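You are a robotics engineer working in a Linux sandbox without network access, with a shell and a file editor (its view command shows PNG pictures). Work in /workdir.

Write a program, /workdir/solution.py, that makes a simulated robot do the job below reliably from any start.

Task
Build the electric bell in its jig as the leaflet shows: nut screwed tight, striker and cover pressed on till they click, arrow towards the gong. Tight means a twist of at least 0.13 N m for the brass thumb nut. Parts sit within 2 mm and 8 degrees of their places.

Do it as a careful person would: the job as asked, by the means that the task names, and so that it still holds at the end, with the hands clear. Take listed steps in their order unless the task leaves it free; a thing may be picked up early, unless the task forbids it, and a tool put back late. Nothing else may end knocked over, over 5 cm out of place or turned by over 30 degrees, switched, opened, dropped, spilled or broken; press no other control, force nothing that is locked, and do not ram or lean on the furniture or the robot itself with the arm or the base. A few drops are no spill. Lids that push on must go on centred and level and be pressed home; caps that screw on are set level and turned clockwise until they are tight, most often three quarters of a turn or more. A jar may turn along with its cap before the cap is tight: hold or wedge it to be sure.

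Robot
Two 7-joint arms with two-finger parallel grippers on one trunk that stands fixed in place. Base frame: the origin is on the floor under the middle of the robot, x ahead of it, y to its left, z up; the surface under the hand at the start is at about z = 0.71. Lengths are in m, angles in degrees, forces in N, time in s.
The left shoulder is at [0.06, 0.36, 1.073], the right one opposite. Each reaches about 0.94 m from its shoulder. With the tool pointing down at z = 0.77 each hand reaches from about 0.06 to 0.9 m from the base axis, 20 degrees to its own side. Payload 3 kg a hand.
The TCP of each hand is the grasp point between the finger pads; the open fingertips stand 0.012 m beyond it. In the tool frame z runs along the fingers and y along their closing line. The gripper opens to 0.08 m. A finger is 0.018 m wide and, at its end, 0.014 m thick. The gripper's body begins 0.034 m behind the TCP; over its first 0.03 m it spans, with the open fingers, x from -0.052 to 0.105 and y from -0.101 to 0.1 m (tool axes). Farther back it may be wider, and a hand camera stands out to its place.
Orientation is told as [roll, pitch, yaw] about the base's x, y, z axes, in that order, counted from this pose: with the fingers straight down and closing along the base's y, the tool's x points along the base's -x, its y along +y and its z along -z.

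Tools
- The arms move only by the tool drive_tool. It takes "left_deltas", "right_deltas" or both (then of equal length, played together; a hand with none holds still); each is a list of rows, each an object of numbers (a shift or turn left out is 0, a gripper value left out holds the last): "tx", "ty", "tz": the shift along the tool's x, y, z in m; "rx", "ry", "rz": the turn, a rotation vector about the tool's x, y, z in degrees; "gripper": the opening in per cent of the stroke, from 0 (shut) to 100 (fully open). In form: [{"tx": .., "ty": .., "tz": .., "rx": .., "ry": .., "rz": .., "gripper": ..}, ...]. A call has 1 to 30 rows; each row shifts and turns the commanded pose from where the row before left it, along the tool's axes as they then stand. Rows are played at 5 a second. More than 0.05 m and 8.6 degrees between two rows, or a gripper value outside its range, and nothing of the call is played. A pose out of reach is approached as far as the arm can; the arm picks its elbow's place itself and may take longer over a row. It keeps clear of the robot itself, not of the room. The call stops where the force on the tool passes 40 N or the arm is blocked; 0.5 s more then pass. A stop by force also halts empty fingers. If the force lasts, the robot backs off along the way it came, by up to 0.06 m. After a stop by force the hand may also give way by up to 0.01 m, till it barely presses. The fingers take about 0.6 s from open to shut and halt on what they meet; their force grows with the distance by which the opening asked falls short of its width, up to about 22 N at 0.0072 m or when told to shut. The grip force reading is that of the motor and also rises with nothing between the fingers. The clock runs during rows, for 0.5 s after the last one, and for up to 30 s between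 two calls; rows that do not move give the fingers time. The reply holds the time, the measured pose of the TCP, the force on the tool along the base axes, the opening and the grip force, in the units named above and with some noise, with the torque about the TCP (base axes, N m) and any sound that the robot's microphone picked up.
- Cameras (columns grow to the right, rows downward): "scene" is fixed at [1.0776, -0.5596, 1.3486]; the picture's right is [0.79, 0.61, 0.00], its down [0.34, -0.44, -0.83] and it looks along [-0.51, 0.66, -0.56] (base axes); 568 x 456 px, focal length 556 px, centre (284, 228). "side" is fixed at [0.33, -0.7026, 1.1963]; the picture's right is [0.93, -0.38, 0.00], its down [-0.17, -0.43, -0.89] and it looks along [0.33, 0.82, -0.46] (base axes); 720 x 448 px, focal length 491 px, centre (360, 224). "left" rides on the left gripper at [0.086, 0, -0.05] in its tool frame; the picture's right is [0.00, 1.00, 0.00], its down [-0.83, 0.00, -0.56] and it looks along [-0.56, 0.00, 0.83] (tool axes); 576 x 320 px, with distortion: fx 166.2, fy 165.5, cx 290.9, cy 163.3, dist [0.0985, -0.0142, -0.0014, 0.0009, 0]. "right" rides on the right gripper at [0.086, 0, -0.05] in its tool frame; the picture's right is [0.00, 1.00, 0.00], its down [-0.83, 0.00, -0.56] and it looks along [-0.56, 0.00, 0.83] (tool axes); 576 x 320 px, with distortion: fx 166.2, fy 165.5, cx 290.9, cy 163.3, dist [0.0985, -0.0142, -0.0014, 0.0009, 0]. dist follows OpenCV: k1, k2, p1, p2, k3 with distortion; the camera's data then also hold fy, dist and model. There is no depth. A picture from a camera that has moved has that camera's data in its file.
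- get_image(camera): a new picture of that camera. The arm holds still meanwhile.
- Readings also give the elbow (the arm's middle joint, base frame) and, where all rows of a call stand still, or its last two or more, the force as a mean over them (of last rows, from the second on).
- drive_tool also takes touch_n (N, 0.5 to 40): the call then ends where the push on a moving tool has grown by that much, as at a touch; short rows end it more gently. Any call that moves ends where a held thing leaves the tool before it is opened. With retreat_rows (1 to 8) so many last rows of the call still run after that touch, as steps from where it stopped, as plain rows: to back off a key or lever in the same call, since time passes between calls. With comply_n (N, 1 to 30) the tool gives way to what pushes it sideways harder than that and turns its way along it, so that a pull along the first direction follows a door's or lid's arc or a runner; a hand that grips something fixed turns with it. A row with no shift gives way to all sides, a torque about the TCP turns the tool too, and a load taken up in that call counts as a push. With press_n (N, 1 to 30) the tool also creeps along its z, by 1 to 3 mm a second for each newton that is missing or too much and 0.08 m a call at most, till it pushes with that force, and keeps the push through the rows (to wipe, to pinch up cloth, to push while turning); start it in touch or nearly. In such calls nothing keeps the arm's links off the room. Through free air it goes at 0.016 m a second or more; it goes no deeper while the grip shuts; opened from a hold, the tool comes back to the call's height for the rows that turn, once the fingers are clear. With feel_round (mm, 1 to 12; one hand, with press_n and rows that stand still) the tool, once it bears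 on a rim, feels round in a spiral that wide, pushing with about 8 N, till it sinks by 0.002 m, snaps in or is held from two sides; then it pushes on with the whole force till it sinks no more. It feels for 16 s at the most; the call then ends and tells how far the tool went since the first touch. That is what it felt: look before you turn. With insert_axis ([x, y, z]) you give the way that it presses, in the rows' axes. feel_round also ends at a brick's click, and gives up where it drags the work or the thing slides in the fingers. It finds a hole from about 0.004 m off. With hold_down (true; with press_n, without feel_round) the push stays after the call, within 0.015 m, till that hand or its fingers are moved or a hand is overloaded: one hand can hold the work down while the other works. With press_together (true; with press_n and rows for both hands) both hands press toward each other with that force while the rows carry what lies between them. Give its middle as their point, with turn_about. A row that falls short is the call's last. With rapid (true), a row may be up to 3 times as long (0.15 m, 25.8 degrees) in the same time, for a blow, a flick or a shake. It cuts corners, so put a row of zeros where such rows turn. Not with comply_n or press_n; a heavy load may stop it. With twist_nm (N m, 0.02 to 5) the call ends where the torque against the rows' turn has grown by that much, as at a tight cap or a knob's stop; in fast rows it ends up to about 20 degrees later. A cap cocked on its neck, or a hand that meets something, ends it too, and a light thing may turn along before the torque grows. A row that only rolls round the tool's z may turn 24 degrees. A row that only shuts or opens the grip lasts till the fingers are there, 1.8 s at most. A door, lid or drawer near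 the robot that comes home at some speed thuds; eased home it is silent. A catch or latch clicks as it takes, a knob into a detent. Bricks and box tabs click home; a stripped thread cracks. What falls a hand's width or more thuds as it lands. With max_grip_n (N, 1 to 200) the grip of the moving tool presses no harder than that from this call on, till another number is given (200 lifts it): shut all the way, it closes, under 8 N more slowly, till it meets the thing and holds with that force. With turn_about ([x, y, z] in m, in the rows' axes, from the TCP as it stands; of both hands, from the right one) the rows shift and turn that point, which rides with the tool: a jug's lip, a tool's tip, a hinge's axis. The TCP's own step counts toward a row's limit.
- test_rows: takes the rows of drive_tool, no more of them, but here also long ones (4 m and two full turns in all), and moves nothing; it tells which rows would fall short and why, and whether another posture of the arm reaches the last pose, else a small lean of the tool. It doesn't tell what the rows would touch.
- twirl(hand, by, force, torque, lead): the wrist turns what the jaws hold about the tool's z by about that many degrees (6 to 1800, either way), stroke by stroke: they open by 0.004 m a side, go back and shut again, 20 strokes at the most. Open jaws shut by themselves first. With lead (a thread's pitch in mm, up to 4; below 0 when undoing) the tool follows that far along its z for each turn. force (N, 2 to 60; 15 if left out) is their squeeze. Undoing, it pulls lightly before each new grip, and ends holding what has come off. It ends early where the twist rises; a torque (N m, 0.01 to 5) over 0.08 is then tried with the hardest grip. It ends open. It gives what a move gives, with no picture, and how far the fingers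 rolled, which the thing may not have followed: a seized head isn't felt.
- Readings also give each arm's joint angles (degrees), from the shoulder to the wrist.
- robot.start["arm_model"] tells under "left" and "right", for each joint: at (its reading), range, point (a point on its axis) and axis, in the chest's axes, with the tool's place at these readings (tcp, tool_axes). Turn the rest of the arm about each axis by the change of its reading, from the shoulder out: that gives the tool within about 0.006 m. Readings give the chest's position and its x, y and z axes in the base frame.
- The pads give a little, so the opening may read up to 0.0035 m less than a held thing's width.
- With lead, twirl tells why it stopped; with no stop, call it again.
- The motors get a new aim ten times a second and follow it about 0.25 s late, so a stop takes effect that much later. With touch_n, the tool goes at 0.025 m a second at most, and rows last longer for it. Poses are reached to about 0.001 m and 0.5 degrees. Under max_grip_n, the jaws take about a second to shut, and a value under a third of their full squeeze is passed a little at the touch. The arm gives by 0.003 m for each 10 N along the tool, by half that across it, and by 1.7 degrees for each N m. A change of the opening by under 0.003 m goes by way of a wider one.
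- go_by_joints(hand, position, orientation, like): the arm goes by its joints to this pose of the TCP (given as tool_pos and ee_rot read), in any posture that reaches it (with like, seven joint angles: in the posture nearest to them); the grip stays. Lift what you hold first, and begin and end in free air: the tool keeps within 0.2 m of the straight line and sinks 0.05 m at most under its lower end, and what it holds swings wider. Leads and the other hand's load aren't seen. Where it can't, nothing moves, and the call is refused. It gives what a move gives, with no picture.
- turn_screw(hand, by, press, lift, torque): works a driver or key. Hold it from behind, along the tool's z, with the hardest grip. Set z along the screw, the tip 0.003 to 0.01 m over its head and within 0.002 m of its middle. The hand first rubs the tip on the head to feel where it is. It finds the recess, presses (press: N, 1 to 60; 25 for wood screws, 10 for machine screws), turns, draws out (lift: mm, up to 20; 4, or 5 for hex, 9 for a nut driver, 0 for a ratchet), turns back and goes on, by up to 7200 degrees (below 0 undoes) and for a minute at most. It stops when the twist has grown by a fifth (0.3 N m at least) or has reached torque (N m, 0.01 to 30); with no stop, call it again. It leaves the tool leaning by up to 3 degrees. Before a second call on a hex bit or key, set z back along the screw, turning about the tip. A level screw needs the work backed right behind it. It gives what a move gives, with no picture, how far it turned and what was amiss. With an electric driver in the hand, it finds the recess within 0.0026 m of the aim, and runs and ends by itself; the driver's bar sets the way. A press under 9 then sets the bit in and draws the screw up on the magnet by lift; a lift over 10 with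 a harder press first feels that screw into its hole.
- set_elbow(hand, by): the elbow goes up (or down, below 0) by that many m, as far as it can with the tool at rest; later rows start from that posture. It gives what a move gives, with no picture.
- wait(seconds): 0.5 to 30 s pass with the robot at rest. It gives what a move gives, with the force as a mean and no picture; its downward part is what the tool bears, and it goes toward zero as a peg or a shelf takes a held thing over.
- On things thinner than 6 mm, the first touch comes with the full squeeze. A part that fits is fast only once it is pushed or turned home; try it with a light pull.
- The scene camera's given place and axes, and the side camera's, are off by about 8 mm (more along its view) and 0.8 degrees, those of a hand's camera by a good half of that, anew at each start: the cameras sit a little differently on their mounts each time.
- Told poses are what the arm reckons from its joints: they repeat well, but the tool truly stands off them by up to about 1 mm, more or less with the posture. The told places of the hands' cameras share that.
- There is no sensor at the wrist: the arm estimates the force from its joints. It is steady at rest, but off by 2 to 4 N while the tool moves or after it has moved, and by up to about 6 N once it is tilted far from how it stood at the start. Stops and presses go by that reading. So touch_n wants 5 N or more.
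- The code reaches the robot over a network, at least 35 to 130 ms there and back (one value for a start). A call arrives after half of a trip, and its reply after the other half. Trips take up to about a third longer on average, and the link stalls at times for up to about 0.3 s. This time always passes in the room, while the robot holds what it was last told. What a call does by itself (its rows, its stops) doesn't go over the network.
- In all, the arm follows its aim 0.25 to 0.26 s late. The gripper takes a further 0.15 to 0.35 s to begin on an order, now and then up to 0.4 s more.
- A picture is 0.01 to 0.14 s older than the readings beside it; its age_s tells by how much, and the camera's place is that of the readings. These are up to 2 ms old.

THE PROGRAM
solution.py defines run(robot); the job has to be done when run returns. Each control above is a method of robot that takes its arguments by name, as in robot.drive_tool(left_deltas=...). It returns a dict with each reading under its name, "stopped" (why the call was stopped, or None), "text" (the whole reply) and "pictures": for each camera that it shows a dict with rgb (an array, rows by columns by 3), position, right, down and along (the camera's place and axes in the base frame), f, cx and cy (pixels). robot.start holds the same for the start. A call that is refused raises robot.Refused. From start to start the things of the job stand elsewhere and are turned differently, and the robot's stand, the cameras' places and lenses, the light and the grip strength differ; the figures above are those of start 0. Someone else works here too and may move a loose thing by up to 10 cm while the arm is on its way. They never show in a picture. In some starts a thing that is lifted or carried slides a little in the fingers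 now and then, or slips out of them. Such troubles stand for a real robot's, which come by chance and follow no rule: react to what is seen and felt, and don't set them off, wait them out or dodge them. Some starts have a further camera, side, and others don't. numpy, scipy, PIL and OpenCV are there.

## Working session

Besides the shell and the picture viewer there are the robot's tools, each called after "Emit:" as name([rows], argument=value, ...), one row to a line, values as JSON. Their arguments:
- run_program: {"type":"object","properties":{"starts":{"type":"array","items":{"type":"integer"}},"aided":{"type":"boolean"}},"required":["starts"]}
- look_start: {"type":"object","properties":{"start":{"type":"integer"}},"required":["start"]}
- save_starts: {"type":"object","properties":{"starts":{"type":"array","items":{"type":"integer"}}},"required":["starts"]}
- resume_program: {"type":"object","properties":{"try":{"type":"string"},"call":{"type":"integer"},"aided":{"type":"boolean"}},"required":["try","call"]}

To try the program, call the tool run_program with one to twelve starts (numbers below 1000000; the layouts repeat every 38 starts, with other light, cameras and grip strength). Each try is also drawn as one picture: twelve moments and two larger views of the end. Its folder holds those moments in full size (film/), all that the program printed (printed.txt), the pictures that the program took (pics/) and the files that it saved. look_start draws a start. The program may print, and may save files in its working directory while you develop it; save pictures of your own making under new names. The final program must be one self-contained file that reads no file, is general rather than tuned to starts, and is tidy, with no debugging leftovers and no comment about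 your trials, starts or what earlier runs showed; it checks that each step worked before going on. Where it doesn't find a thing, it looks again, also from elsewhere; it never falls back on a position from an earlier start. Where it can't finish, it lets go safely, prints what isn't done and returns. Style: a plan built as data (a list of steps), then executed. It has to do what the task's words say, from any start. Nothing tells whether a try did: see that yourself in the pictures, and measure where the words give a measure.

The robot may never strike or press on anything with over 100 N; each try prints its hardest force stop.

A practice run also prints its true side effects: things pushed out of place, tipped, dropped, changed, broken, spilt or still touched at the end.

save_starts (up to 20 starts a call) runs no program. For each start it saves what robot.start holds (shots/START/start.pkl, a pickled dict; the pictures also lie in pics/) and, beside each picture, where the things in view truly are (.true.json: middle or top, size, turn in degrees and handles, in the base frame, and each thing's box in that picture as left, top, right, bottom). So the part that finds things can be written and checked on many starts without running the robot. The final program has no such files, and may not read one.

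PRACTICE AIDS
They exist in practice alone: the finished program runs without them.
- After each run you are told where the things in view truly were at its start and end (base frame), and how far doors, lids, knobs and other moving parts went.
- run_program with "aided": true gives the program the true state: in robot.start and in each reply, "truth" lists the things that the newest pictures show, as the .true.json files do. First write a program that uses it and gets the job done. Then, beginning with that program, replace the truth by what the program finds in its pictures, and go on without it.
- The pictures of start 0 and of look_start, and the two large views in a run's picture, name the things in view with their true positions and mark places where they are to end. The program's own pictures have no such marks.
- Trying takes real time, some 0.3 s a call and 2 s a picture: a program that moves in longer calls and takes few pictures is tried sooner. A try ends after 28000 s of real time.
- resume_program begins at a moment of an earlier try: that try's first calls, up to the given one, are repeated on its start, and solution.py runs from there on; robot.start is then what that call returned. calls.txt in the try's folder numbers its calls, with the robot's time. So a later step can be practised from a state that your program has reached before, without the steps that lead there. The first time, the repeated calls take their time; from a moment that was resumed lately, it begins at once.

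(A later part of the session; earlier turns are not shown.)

View /workdir/pics/m.png

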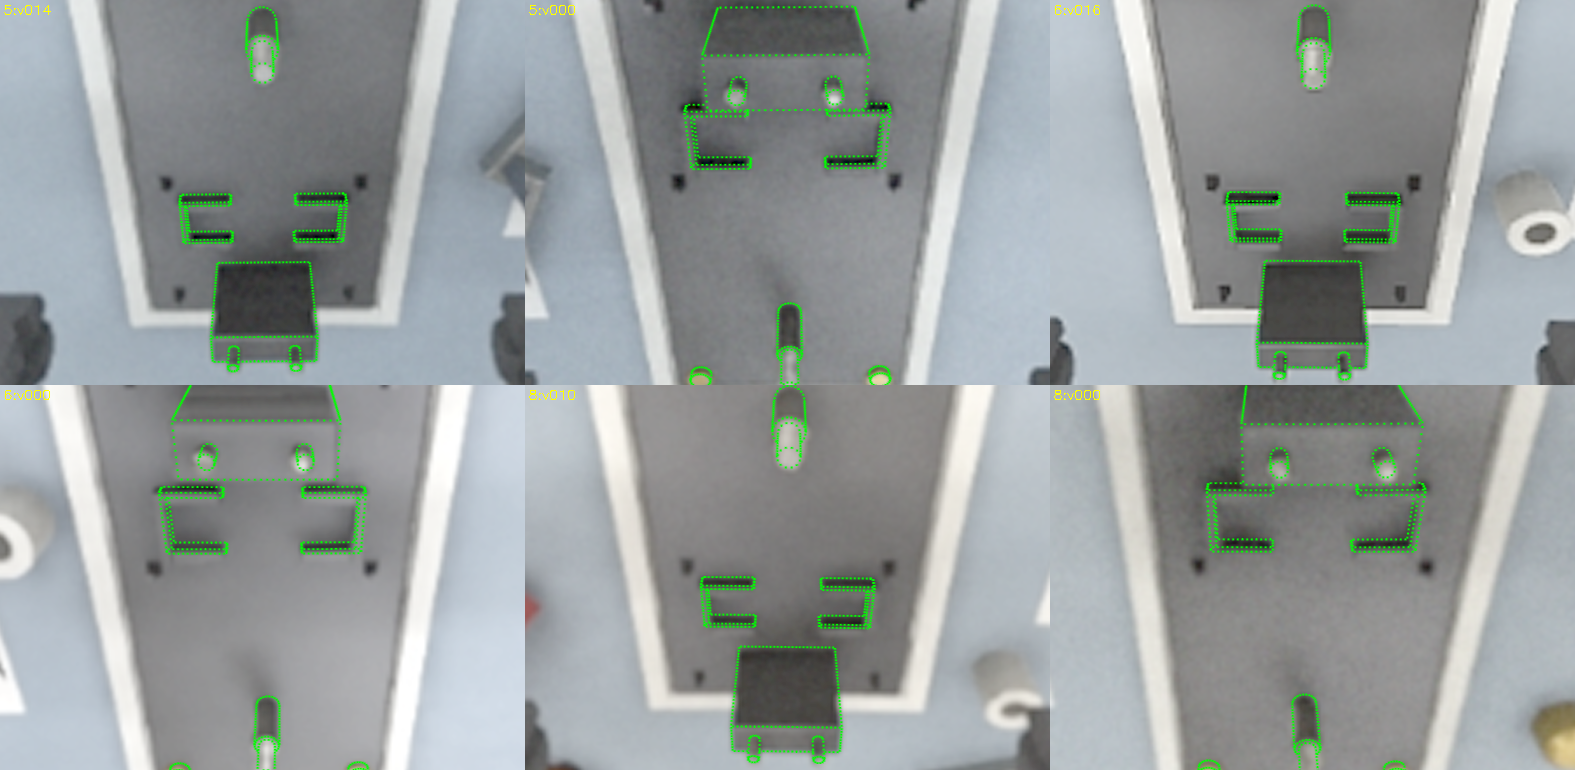

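```bash
cd /workdir && ls -la . src dev && wc -l src/*.py dev/*.py
```

```text
.:
total 100
drwxr-xr-x  8 agent agent  4096 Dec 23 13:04 .
drwxr-xr-x 22 root  root   4096 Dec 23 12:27 ..
drwxr-xr-x  3 agent agent  4096 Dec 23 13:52 dev
drwxr-xr-x  2 agent agent  4096 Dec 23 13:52 pics
drwxr-xr-x 24 agent agent  4096 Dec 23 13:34 runs
drwxr-xr-x 42 agent agent  4096 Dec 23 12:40 shots
-rw-r--r--  1 agent agent 38826 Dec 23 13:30 solution.py
drwxr-xr-x  2 agent agent  4096 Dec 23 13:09 src
drwxr-xr-x  3 agent agent  4096 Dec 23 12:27 start0
-rw-r--r--  1 agent agent   730 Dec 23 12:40 tab.py
-rw-r--r--  1 agent agent 19791 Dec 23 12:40 tab.txt

dev:
total 112
drwxr-xr-x 3 agent agent 4096 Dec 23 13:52 .
drwxr-xr-x 8 agent agent 4096 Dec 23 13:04 ..
-rw-r--r-- 1 agent agent 1469 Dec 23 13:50 boot.py
-rwxr-xr-x 1 agent agent  268 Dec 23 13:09 build.sh
-rw-r--r-- 1 agent agent  462 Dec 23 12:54 cal21.pkl
-rw-r--r-- 1 agent agent  934 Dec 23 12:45 camvar.py
-rw-r--r-- 1 agent agent 1012 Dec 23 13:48 data.py
-rw-r--r-- 1 agent agent 2132 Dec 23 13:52 f_base.py
-rw-r--r-- 1 agent agent  646 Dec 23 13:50 f_coil.py
-rw-r--r-- 1 agent agent 2033 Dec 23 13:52 f_rest.py
-rw-r--r-- 1 agent agent 1691 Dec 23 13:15 lib.py
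-rw-r--r-- 1 agent agent  719 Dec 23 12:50 mont.py
drwxr-xr-x 2 agent agent 4096 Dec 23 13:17 old
-rw-r--r-- 1 agent agent 3158 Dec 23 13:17 pfit.py
-rw-r--r-- 1 agent agent  697 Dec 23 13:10 rec.py
-rw-r--r-- 1 agent agent  775 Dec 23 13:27 t10.py
-rw-r--r-- 1 agent agent 1214 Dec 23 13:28 t11.py
-rw-r--r-- 1 agent agent  296 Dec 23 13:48 t12.py
-rw-r--r-- 1 agent agent  890 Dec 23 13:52 t13.py
-rw-r--r-- 1 agent agent  651 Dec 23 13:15 t5.py
-rw-r--r-- 1 agent agent  447 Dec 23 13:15 t6.py
-rw-r--r-- 1 agent agent  958 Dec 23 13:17 t7.py
-rw-r--r-- 1 agent agent  549 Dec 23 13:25 t8.py
-rw-r--r-- 1 agent agent  190 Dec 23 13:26 t9.py
-rw-r--r-- 1 agent agent 1229 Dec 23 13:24 truth.py
-rw-r--r-- 1 agent agent 1970 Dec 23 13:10 x3.py
-rw-r--r-- 1 agent agent 3198 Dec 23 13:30 x4.py
-rw-r--r-- 1 agent agent 2344 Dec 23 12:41 xlib.py

src:
total 52
drwxr-xr-x 2 agent agent 4096 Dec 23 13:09 .
drwxr-xr-x 8 agent agent 4096 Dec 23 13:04 ..
-rw-r--r-- 1 agent agent 6979 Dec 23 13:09 a_geo.py
-rw-r--r-- 1 agent agent 5127 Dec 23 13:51 b_kit.py
-rw-r--r-- 1 agent agent 3646 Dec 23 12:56 c_kin.py
-rw-r--r-- 1 agent agent 9741 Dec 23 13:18 d_view.py
-rw-r--r-- 1 agent agent 2872 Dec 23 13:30 e_map.py
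-rw-r--r-- 1 agent agent 6563 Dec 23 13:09 f_hand.py
  189 src/a_geo.py
   71 src/b_kit.py
   67 src/c_kin.py
  169 src/d_view.py
   59 src/e_map.py
  135 src/f_hand.py
   27 dev/boot.py
   15 dev/camvar.py
   23 dev/data.py
   32 dev/f_base.py
    8 dev/f_coil.py
   20 dev/f_rest.py
   27 dev/lib.py
   16 dev/mont.py
   47 dev/pfit.py
   15 dev/rec.py
   16 dev/t10.py
   19 dev/t11.py
    8 dev/t12.py
   16 dev/t13.py
   12 dev/t5.py
    9 dev/t6.py
   16 dev/t7.py
   14 dev/t8.py
    7 dev/t9.py
   26 dev/truth.py
   36 dev/x3.py
   51 dev/x4.py
   46 dev/xlib.py
 1196 total
```

```bash
cd /workdir && cat src/a_geo.py src/b_kit.py
```

```text
import cv2
import numpy as np
from scipy.spatial import ConvexHull
from scipy.spatial.transform import Rotation

EX, EY, EZ = np.eye(3)


# ---------------------------------------------------------------- poses (4 x 4 matrices, mm and degrees)

def pose(at=(0, 0, 0), turn=(0, 0, 0)):
    """A pose from a place and either a rotation vector or a rotation matrix."""
    turn = np.asarray(turn, float)
    out = np.eye(4)
    out[:3, :3] = turn if turn.ndim == 2 else cv2.Rodrigues(np.radians(turn))[0]
    out[:3, 3] = at
    return out


def spin(degrees):
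    return pose(turn=(0, 0, degrees))


def inv(p):
    return pose(-p[:3, :3].T @ p[:3, 3], p[:3, :3].T)


def carry(p, points):
    """Points moved by a pose, or by each of a stack of poses."""
    points = np.asarray(points, float)
    if p.ndim == 2:
        return points @ p[:3, :3].T + p[:3, 3]
    return points @ p[:, :3, :3].transpose(0, 2, 1) + p[:, None, :3, 3]


def shifted(p, by):
    return pose(by) @ p


def nudged(p, step, about):
    """A pose after a small shift and turn (six numbers) about a point."""
    return pose(about + step[:3], step[3:]) @ shifted(p, -about)


def rotvec(p):
    return Rotation.from_matrix(p[:3, :3]).as_rotvec(degrees=True)


def norm(v):
    return np.linalg.norm(v, axis=-1)


def unit(v):
    v = np.asarray(v, float)
    return v / np.maximum(norm(v), 1e-9)[..., None]


def angle(a, b):
    return np.degrees(np.arccos(np.clip(unit(a) @ unit(b), -1, 1)))


def apart(a, b):
    """Distance and angle between two poses."""
    return norm(a[:3, 3] - b[:3, 3]), norm(rotvec(inv(a) @ b))


def swing(a, b):
    """The least turn that takes direction a to direction b."""
    axis = np.cross(a, b)
    if norm(axis) < 1e-6:
        axis = np.cross(a, [0.6, 0.8, 0.01])
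    return pose(turn=unit(axis) * angle(a, b))


# ---------------------------------------------------------------- shapes made of convex solids

STANDS_OUT = {'print': 1, 'hole': -1, 'pad': -1}      # materials that are always lighter or darker than their surround


class Solid:
    """The convex hull of some corners, of one material."""

    def __init__(self, material, corners):
        self.material = material
        self.corners = np.asarray(corners, float)
        self.hull = ConvexHull(self.corners)
        self.planes = np.unique(self.hull.equations.round(5), axis=0)
        self.middle = self.corners.mean(0)
        self.radius = norm(self.corners - self.middle).max()

    def moved(self, p):
        return Solid(self.material, carry(p, self.corners))

    def gap(self, points):
        """How far the points lie outside (a lower bound), below 0 inside."""
        return (points @ self.planes[:, :3].T + self.planes[:, 3]).max(-1)

    def blocks(self, points, eye):
        """Which of the points this solid hides from the eye."""
        here = points @ self.planes[:, :3].T + self.planes[:, 3] + 0.02
        there = self.planes[:, :3] @ eye + self.planes[:, 3] + 0.02
        with np.errstate(divide='ignore', invalid='ignore'):
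            cross = here / (here - there)
        enter = np.where(here > 0, np.where(there < 0, cross, 2), 0).max(1)
        leave = np.where((there > 0) & (here <= 0), cross, 1).min(1)
        return enter < leave


def box(material, xs, ys, zs):
    return Solid(material, [(x, y, z) for x in xs for y in ys for z in zs])


def lathe(material, profile, at=(0, 0), sides=24):
    """A round solid about a vertical axis, from (radius, height) pairs."""
    turns = np.arange(sides) * 2 * np.pi / sides
    return Solid(material, [(at[0] + r * np.cos(t), at[1] + r * np.sin(t), z) for r, z in profile for t in turns])


def prism(material, outline, zs):
    return Solid(material, [(x, y, z) for x, y in outline for z in zs])


def mirrored(solid):
    """A solid and its mirror image in y."""
    return [solid, Solid(solid.material, solid.corners * (1, -1, 1))]


def skin(solids, spacing):
    """Points spread evenly over the outside of some solids, with their normals and materials."""
    chance = np.random.default_rng(0)
    points, normals, materials = [], [], []
    for solid in solids:
        faces = solid.corners[solid.hull.simplices]
        areas = norm(np.cross(faces[:, 1] - faces[:, 0], faces[:, 2] - faces[:, 0])) / 2
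        count = max(4, round(areas.sum() / spacing ** 2))
        picks = np.searchsorted(np.cumsum(areas), (np.arange(count) + 0.5) / count * areas.sum())
        points.append((faces[picks] * chance.dirichlet((1, 1, 1), count)[:, :, None]).sum(1))
        normals.append(solid.hull.equations[picks, :3])
        materials += [solid.material] * count
    points, normals = np.vstack(points), np.vstack(normals)
    outside = np.min([s.gap(points + 0.01 * normals) for s in solids], 0) > 0
    return points[outside], normals[outside], np.array(materials)[outside]


def hidden(solids, points, eye):
    out = np.zeros(len(points), bool)
    rays = unit(points - eye)
    for solid in solids:
        to = solid.middle - eye
        near = ~out & (to @ to - (rays @ to) ** 2 < solid.radius ** 2)
        if near.any():
            out[near] = solid.blocks(points[near], eye)
    return out


class Shape:
    """Solids, with points spread along their edges."""

    def __init__(self, solids, spacing=1.2):
        self.solids = solids
        rows = []
        for solid in solids:
            hull = solid.hull
            thick = -solid.gap(solid.middle) > 0.1
            for face, others in enumerate(hull.neighbors):
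                for k, other in enumerate(others):
                    first, second = hull.equations[[face, other], :3]
                    if other < face or first @ second > 0.9999:
                        continue
                    a, b = solid.corners[np.delete(hull.simplices[face], k)]
                    count = max(1, round(norm(b - a) / spacing))
                    rest = np.r_[(b - a) / count, first, second, thick and first @ second < 0.55,
                                 STANDS_OUT.get(solid.material, 0)]
                    rows += [np.r_[a + (b - a) * (i + 0.5) / count, rest] for i in range(count)]
        rows = np.array(rows)
        rows = rows[np.min([s.gap(rows[:, :3]) for s in solids], 0) > -0.02]
        self.points, self.steps, self.first, self.second = np.split(rows[:, :12], 4, axis=1)
        self.sharp, self.sign = rows[:, 12] > 0, rows[:, 13]
        self.corners = np.vstack([s.corners for s in solids])
        self.middle = (self.corners.min(0) + self.corners.max(0)) / 2
        self.radius = norm(self.corners - self.middle).max()

    def edges(self, eye):
        """Numbers of the edge points that show from an eye, and which of these are outline rather than crease."""
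        to = eye - self.points
        a, b = (to * self.first).sum(1) > 0, (to * self.second).sum(1) > 0
        ids = np.flatnonzero((a != b) | (a & b & self.sharp))
        ids = ids[~hidden(self.solids, self.points[ids], eye)]
        return ids, (a != b)[ids]
# ---------------------------------------------------------------- the kit, the bench and the hand
# The jig's frame has its origin under the middle of the bell's base, on top of the board;
# x runs towards the gong, y away from the robot. A part's frame lies parallel to it once the part is built in.

BENCH_Z = -15
STUD_X, YOKE_X, PILLAR_X, COVER_X = 36, -29.3, -56.3, -39.3
TIP = 11.85


def rounded(a, b, r):
    return [(i * (a - r + r * np.cos(t)), j * (b - r + r * np.sin(t)))
            for i in (1, -1) for j in (1, -1) for t in np.radians([0, 22.5, 45, 67.5, 90])]


def dot(material, radius, z, at=(0, 0)):
    return lathe(material, [(radius, z), (radius, z + (0.06 if z else -0.06))], at, 16)


def rim(material, outer, inner, zs):
    """A rectangular frame, as four mitred bars."""
    (a, b), (c, d) = outer, inner
    return (mirrored(prism(material, [(-a, b), (a, b), (c, d), (-c, d)], zs))
            + [prism(material, [(s * a, -b), (s * a, b), (s * c, d), (s * c, -d)], zs) for s in (1, -1)])


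BOARD = [box('board', (-250, 250), (-100, 100), (BENCH_Z, 0))]
FITTINGS = (rim('white', (83.7, 48.7), (75.5, 40.5), (0, 6.5))
            + [box('white', (-45, 45), (-95, -79), (0, 0.1)), box('white', (-208, -192), (-6, 42), (0, 13))]
            + [lathe('steel', [(3, 0), (3, 2), (1.5, 4)], at, 8) for at in ((-203, -52), (-136, -52), (224, -52), (224, 45))])
PILLAR = [box('black', (PILLAR_X - 6, PILLAR_X + 6), (-15.7, 15.7), (8, 38))]
BASE = ([box('black', (-75, 75), (-40, 40), (0, 8)),
         lathe('steel', [(3.75, 8), (3.75, 26)], (STUD_X, 0), 12), lathe('steel', [(2.5, 26), (2.5, 38)], (STUD_X, 0), 12)]
        + PILLAR + mirrored(lathe('steel', [(1.8, 38), (1.8, 44.5)], (PILLAR_X, 9), 12))
        + mirrored(lathe('brass', [(3.6, 8), (3.6, 11.2)], (66, 31), 12))
        + mirrored(box('black', (YOKE_X - 9.5, YOKE_X + 9.5), (10, 26.5), (8, 12))))
FURNITURE = [box('card', (-97, 97), (-120, 120), (0, 142)).moved(pose((-383, 268, BENCH_Z), (0, 0, 4))),
             box('machine', (-270, 300), (250, 700), (BENCH_Z, 80)),
             box('machine', (-340, 300), (335, 700), (BENCH_Z, 245)),
             box('machine', (-700, -300), (345, 700), (BENCH_Z, 480)),
             box('machine', (-340, 300), (520, 700), (BENCH_Z, 480))]
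LEAFLET = [box('print', (-210, 210), (-96, 96.5), (0, 1.7)),
           Solid('card', [(x, y, z) for x in (-210, 210) for y, z in ((-96, 3), (-93, 2), (46, 265), (49, 263))]),
           Solid('card', [(x, y, z) for x in (-127, 127) for y, z in ((-92, 2), (95, 2), (15, 200))])]
LANDMARKS = Shape(rim('print', (83.8, 48.8), (76.9, 41.55), (6.5, 6.6)) + [box('board', (-250, 250), (-100, 100), (-0.1, 0))], 3)

YOKE = ([box('steel', (-5.85, 5.85), (-22.9, 22.9), (0, 8))]
        + mirrored(Solid('iron', [(i * r, 15 + j * r, z) for i in (1, -1) for j in (1, -1)
                                  for r, z in ((3.5, 8), (3.5, 27.3), (2.8, 28.8))])))
COIL = [prism('black', rounded(12.8, 11.9, 7.5), (0, 1.5)), prism('black', rounded(12.8, 11.9, 7.5), (17.5, 19)),
        prism('copper', rounded(10.5, 9.8, 7), (1.5, 17.5)), box('label', (-11.8, 11.8), (-5.5, 5.5), (19, 19.04)),
        box('hole', (-3.8, 3.8), (-3.8, 3.8), (18.94, 19.1)), box('hole', (-3.8, 3.8), (-3.8, 3.8), (-0.06, 0.06))]
SPACER = [lathe('white', [(9, 0), (9, 18)]), dot('bore', 4.3, 0), dot('bore', 4.3, 18)]
GONG = [lathe('chrome', [(29, 0), (29, 7), (27, 11), (19, 14.5), (10, 16.5), (5, 17)], sides=36), dot('hole', 3.7, 17)]
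NUT = [lathe('brass', [(10, 0), (10, 11), (8, 13.5)]), dot('hole', 3, 0)]
STRIKER = ([box('brass', (-6, 6), (-16, 16), (0, 11.6)), box('steel', (6, 15.3), (-7.1, 7.1), (2.2, 2.6)),
            box('steel', (15.3, 39.3), (-21, 21), (1.9, 3.6)), box('steel', (39.3, 71), (-0.6, 0.6), (3, 4.2)),
            lathe('brass', [(3.3 * np.cos(t), 3.3 * np.sin(t) - 7.3) for t in np.radians([-72, -36, 0, 36, 72])], (71, 0), 12)]
           + mirrored(dot('hole', 2.3, 11.6, (0, 9))) + mirrored(dot('hole', 2.3, 0, (0, 9))))
COVER = [box('red', (-28.9, 28.9), (-34.4, 34.4), (0, 47)), box('print', (-21, 5), (-6.8, 6.8), (47, 47.06)),
         prism('print', [(11.9, 8.3), (11.9, -8.3), (24.4, 0)], (47, 47.06)), box('slot', (28.9, 28.96), (-3.6, 3.6), (0, 36.4))]
TAPE = [prism('tape', [(r * np.cos(t), r * np.sin(t)) for r in (38, 46) for t in np.radians([a, a + 15])], (0, 8))
        for a in range(0, 360, 15)]

PALM = [Solid('hand', [(i * x, j * y, z) for i in (1, -1) for j in (1, -1)
                       for x, y, z in ((15, 92, -34), (20, 101, -45), (24, 101, -110), (32, 30, -75), (32, 30, -110))]),
        box('hand', (-52, -30), (-16, 16), (-84, -41)),
        Solid('hand', [(x, y, z) for y in (-17, 17) for x, z in ((86, -41), (109, -64), (87, -86), (65, -58), (28, -95))]),
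        lathe('hand', [(46, -95), (46, -160)], sides=12), box('hand', (-55, 55), (-95, 95), (-150, -110))]
FINGER = [box('hand', (-9, 9), (0, 14.5), (-6.5, TIP)),
          Solid('hand', [(i * x, y, z) for i in (1, -1) for x, y, z in ((9, 9, -6.5), (9, 17, -6.5), (11, 10, -34), (11, 27, -34))])]
PADS = Shape(mirrored(box('pad', (-9.4, 9.4), (40.4, 49.1), (-5.8, 8.5))))
```

```bash
cd /workdir && cat src/c_kin.py src/d_view.py
```

```text
# ---------------------------------------------------------------- arm kinematics

DOWN = pose(turn=(0, 180, 0))


def tool_pose(reading, side):
    turn = Rotation.from_euler('xyz', reading[side + '_ee_rot'], degrees=True).as_matrix()
    return pose(1000 * np.array(reading[side + '_tool_pos']), turn) @ DOWN


class Chain:
    """One arm's joints, for whole stacks of postures at once."""

    def __init__(self, start, side):
        model = start['arm_model'][side]
        chest = pose(1000 * np.array(start['chest position']), np.array(start['chest axes']).T)
        self.zero = np.array(model['at'])
        self.low, self.high = np.array(model['range']).T
        self.points = carry(chest, 1000 * np.array(model['point']))
        self.axes = unit(np.array(model['axis']) @ chest[:3, :3].T)
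        self.tool = tool_pose(start, side)

    def forward(self, joints):
        """Tool poses, joint places and joint axes."""
        count = len(joints)
        turn, shift = np.tile(np.eye(3), (count, 1, 1)), np.zeros((count, 3))
        points, axes = [], []
        for point, axis, change in zip(self.points, self.axes, (joints - self.zero).T):
            points.append(turn @ point + shift)
            axes.append(turn @ axis)
            turn = turn @ Rotation.from_rotvec(change[:, None] * axis, degrees=True).as_matrix()
            shift = points[-1] - turn @ point
        frames = np.tile(np.eye(4), (count, 1, 1))
        frames[:, :3, :3], frames[:, :3, 3] = turn, shift
        return frames @ self.tool, np.stack(points, 1), np.stack(axes, 1)

    def solve(self, goals, seeds=None, rounds=24):
        """Elbow-up postures for tool poses, and their room to the joint limits (below 0: out of reach)."""
        if seeds is None:
            ahead = goals[:, :3, 3] - 150 * goals[:, :3, 2] - self.points[0]
            joints = np.tile([0., 25, 0, 110, 0, 45, 0], (len(goals), 1))
            joints[:, 0] = np.degrees(np.arctan2(ahead[:, 1], ahead[:, 0])) * self.axes[0, 2]
            tools, _, axes = self.forward(joints)
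            twist = Rotation.from_matrix(goals[:, :3, :3] @ tools[:, :3, :3].transpose(0, 2, 1)).as_quat()
            roll = 2 * np.degrees(np.arctan2((twist[:, :3] * axes[:, 6]).sum(1), twist[:, 3]))
            middle = (self.low[6] + self.high[6]) / 2
            joints[:, 6] = (roll - middle + 180) % 360 - 180 + middle
        else:
            joints = np.array(seeds, float)
        for turn in range(rounds):
            tools, points, axes = self.forward(joints)
            twist = Rotation.from_matrix(goals[:, :3, :3] @ tools[:, :3, :3].transpose(0, 2, 1)).as_rotvec()
            miss = np.c_[(goals - tools)[:, :3, 3] / 300, twist]
            rates = np.concatenate([np.cross(axes, tools[:, None, :3, 3] - points) / 300, axes], 2)
            wish = np.zeros_like(joints)
            if turn < rounds - 5:
                wish[:, 2] = -0.3 * joints[:, 2]
                wish += np.maximum(self.low + 25 - joints, 0) - np.maximum(joints - self.high + 25, 0)
            wish = np.radians(wish)[:, :, None]
            square = rates.transpose(0, 2, 1) @ rates + 1e-3 * np.eye(6)
            step = wish + rates @ np.linalg.solve(square, miss[:, :, None] - rates.transpose(0, 2, 1) @ wish)
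            step = np.degrees(step[:, :, 0])
            joints = joints + step / np.maximum(1, np.abs(step).max(1, keepdims=True) / 20)
            joints = np.clip(joints, self.low, self.high)
        room = np.minimum(joints - self.low, self.high - joints)
        room[:, 3] = np.minimum(joints[:, 3] - 30, room[:, 3])
        return joints, np.where(norm(miss) < 0.005, room.min(1), -1)
# ---------------------------------------------------------------- pictures, and fitting shapes to their edges

def sample(image, pixels, method=cv2.INTER_LINEAR):
    pixels = pixels.astype(np.float32)
    return cv2.remap(image, pixels[..., 0], pixels[..., 1], method, borderMode=cv2.BORDER_REPLICATE)


def camera_pose(picture):
    axes = Rotation.from_matrix(np.c_[picture['right'], picture['down'], picture['along']])
    return pose(1000 * np.array(picture['position']), axes.as_matrix())


class View:
    """A hand camera's picture; 'told' is the tool's pose in the robot's frame."""

    def __init__(self, picture, told, opening):
        self.rgb, self.told, self.opening = picture['rgb'], told, opening
        self.size = np.array(self.rgb.shape[1::-1])
        self.focal = np.array([picture['f'], picture.get('fy', picture['f'])])
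        self.centre = np.array([picture['cx'], picture['cy']]) - 0.25
        self.lens = np.array(picture.get('dist', np.zeros(5)), float)
        smooth = cv2.GaussianBlur(self.rgb.astype(np.float32), (0, 0), 0.6)
        self.slopes = [cv2.Sobel(smooth, cv2.CV_32F, 1 - k, k, scale=1 / 8) for k in (0, 1)]
        self.hand = PALM[:1] + [s for f in FINGER for s in mirrored(f.moved(pose((0, opening / 2, 0))))]
        self.put(np.eye(4), inv(told) @ camera_pose(picture))

    def put(self, tool, mount):
        """Say where the tool was in the frame that things are fitted in, and the camera on the tool."""
        self.tool, self.mount = tool, mount
        self.eye, self.back = (tool @ mount)[:3, 3], inv(tool @ mount)

    def project(self, points):
        local = points @ self.back[:3, :3].T + self.back[:3, 3]
        depth = np.maximum(local[..., 2], 1)
        x, y = local[..., 0] / depth, local[..., 1] / depth
        square = np.minimum(x * x + y * y, 5)
        k1, k2, p1, p2 = self.lens[:4]
        bend = 1 + square * (k1 + square * k2)
        return np.stack([x * bend + 2 * p1 * x * y + p2 * (square + 2 * x * x),
                         y * bend + 2 * p2 * x * y + p1 * (square + 2 * y * y)], -1) * self.focal + self.centre

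    def shows(self, points, others=()):
        """Which points are in the picture and behind neither the hand nor other solids."""
        pixels, to_tool = self.project(points), inv(self.tool)
        ok = (pixels > 3).all(1) & (pixels < self.size - 4).all(1) & (carry(self.back, points)[:, 2] > 15)
        ok[ok] = ~hidden(self.hand, carry(to_tool, points[ok]), self.mount[:3, 3])
        ok[ok] = ~hidden(others, points[ok], self.eye)
        return ok

    def match(self, points, steps, outward, reach):
        """Look across model edges for the picture's edges.

        'outward' points to the darker side where that is known, else it is 0. Gives each edge's
        offset in pixels, how that changes as the point moves, its contrast and its length."""
        pixels = self.project(points)
        rates = np.stack([self.project(points + 0.01 * axis) - pixels for axis in np.eye(3)], 2) / 0.01
        along = (rates @ steps[:, :, None])[:, :, 0]
        across = unit(along[:, ::-1] * (-1, 1))
        pull = (across[:, None] @ rates)[:, 0]
        darker = np.sign((pull * outward).sum(1))[:, None]
        offsets = np.arange(-reach - 0.5, reach + 0.6, 0.5)
        probes = pixels[:, None] + offsets[:, None] * across[:, None]
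        slope = sum(sample(self.slopes[k], probes, cv2.INTER_CUBIC) * across[:, k, None, None] for k in (0, 1))
        strength = np.where(darker == 0, norm(slope) / 3 ** 0.5, np.maximum(-darker * slope.mean(2), 0))
        inner = strength[:, 1:-1]
        peaks = inner * (inner >= strength[:, :-2]) * (inner > strength[:, 2:])
        best, rows = (peaks * np.exp(-0.8 * (offsets[1:-1] / reach) ** 2)).argmax(1), np.arange(len(points))
        before, top, after = (strength[rows, best + k] for k in range(3))
        fine = np.clip(0.5 * (before - after) / np.minimum(before - 2 * top + after, -1e-6), -1, 1)
        return -(offsets[best + 1] + 0.5 * fine), pull, peaks[rows, best], norm(along)


def edge_terms(view, shape, at, reach, about, others=(), keep=None):
    """Normal equations for moving a shape onto its edges in one view, and the edge length found and expected."""
    ids, outline = shape.edges(carry(inv(at), view.eye))
    points = carry(at, shape.points[ids])
    ok = view.shows(points, others) if keep is None else keep[ids]
    if ok.sum() < 3:
        return np.zeros((6, 6)), np.zeros(6), 0, 0
    ids, outline, points = ids[ok], outline[ok], points[ok]
    outward = (shape.first[ids] + shape.second[ids]) * (shape.sign[ids] * outline)[:, None]
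    offset, pull, contrast, length = view.match(points, shape.steps[ids] @ at[:3, :3].T, outward @ at[:3, :3].T, reach)
    trust = np.clip((contrast - 0.8) / 6, 0, 1) / (1 + (offset / max(reach / 3, 0.45)) ** 2)
    weight = trust * np.minimum(length, 2) / 0.8
    rows = np.c_[pull, np.radians(np.cross(points - about, pull))]
    return rows.T @ (rows * weight[:, None]), rows.T @ (weight * offset), trust @ length, length.sum()


def refine(shape, at, views, reaches=(3, 2, 1.5, 1.5), doubt=(10,) * 3 + (20,) * 3, others=()):
    """Fit a shape's pose to its edges. Gives the pose and the share of its edges that were found."""
    start, prior = at, np.diag(1 / np.square(doubt))
    for reach in reaches:
        about = carry(at, shape.middle)
        square, slope, found, expected = (sum(t) for t in zip(*(edge_terms(v, shape, at, reach, about, others) for v in views)))
        moved = np.r_[about - carry(start, shape.middle), rotvec(at @ inv(start))]
        at = nudged(at, -np.linalg.solve(square + prior + np.diag([0.3] * 3 + [0.03] * 3), slope + prior @ moved), about)
    return at, found / max(expected, 20)


def twist_in(frame, about):
    """Matrix that turns a small shift and turn about a frame's origin, in its axes, into one about a point outside."""
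    turn, lever = frame[:3, :3], np.radians(about - frame[:3, 3])
    return np.block([[turn, np.cross(turn.T, lever).T], [np.zeros((3, 3)), turn]])


def find_pads(views, mount):
    """Where the camera sits on the tool, roughly, from the dark pads of the open fingers."""
    view = views[0]
    view.put(np.eye(4), mount)
    ids, outline = PADS.edges(view.eye)
    ids = ids[outline & PAD_EDGES[ids]]
    points = PADS.points[ids]
    outward = view.project(points + 0.1 * (PADS.first[ids] + PADS.second[ids])) - view.project(points)
    along = unit(view.project(points + 0.1 * PADS.steps[ids]) - view.project(points))
    outward = unit(outward - along * (outward * along).sum(1, keepdims=True))
    shifts = np.mgrid[-11:11.1:0.8, -11:11.1:0.8, -11:11.1:0.8].reshape(3, -1).T
    pixels = view.project(points - shifts[:, None])
    slopes = [np.median([v.slopes[k].mean(2) for v in views], 0) for k in (0, 1)]
    rise = sum(sample(slopes[k], pixels) * outward[:, k] for k in (0, 1))
    return shifted(mount, shifts[np.clip(rise, -5, 5).sum(1).argmax()])


PAD_EDGES = (np.abs(PADS.points[:, 1]) > 42) | (PADS.points[:, 2] < -2)
PLAY = np.diag([0.3 ** 2] * 3 + [0.06 ** 2] * 3)       # how far a told pose may be off, mm and degrees squared


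def calibrate(views, jig, mount, reaches, pads=1.0):
    """Fit the jig's pose in one arm's told frame, and its camera's pose on the tool, to the jig's edges and the pads."""
    first = mount
    for reach in reaches:
        square = np.diag([1e-3] * 3 + [30, 30, 1e-2] + [1e-2] * 3 + [2] * 3)
        slope = square @ np.r_[0, 0, 0, rotvec(jig @ spin(90)) @ jig[:3, :3] * (1, 1, 0), (inv(first) @ mount)[:3, 3], rotvec(inv(first) @ mount)]
        found = expected = 0
        for view in views:
            view.put(np.eye(4), mount)
            terms = edge_terms(view, PADS, np.eye(4), min(reach, 2), view.eye, keep=PAD_EDGES)
            rows = np.c_[np.zeros((6, 6)), -twist_in(mount, view.eye)]
            square += rows.T @ terms[0] @ rows * pads / len(views)
            slope += rows.T @ terms[1] * pads / len(views)
            view.put(inv(jig) @ view.told, mount)
            terms = edge_terms(view, LANDMARKS, np.eye(4), reach, view.eye, PILLAR)
            slack = np.linalg.inv(np.eye(6) + terms[0] @ PLAY)
            rows = np.c_[twist_in(np.eye(4), view.eye), -twist_in(view.tool @ mount, view.eye)]
            square += rows.T @ slack @ terms[0] @ rows
            slope += rows.T @ slack @ terms[1]
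            found, expected = found + terms[2], expected + terms[3]
        step = -np.linalg.solve(square, slope)
        jig, mount = jig @ pose(step[:3], step[3:6]), mount @ pose(step[6:9], step[9:])
    for view in views:
        view.put(inv(jig) @ view.told, mount)
    return jig, mount, found / max(expected, 1)


def find_jig(view):
    """The jig's rough pose in the robot's frame, by its white frame round the black base, and how well that matches."""
    view.put(view.told, view.mount)
    x, y = np.meshgrid(np.arange(200., 900, 2), np.arange(-450., 400, 2))
    grey = np.sqrt(sample(view.rgb, view.project(np.stack([x, y, np.full_like(x, 732)], -1))).astype(np.float32).min(2))
    u, v = np.meshgrid(np.arange(-110., 111, 2), np.arange(-110., 111, 2))
    best = 0, None
    for turn in range(-120, -59, 3):
        local = np.abs(carry(spin(-turn), np.stack([u, v, 0 * u], -1)))
        outside = np.maximum(local[..., 0] - 80, local[..., 1] - 45)
        pattern = np.select([outside < -4, outside < 4, outside < 14], [-0.25, 1, -0.2], 0).astype(np.float32)
        scores = cv2.matchTemplate(grey, cv2.GaussianBlur(pattern, (0, 0), 1), cv2.TM_CCOEFF_NORMED)
        _, score, _, (column, row) = cv2.minMaxLoc(scores)
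        if score > best[0]:
            best = score, pose((x[0, column + 55], y[row + 55, 0], 725), (0, 0, turn))
    return best
```

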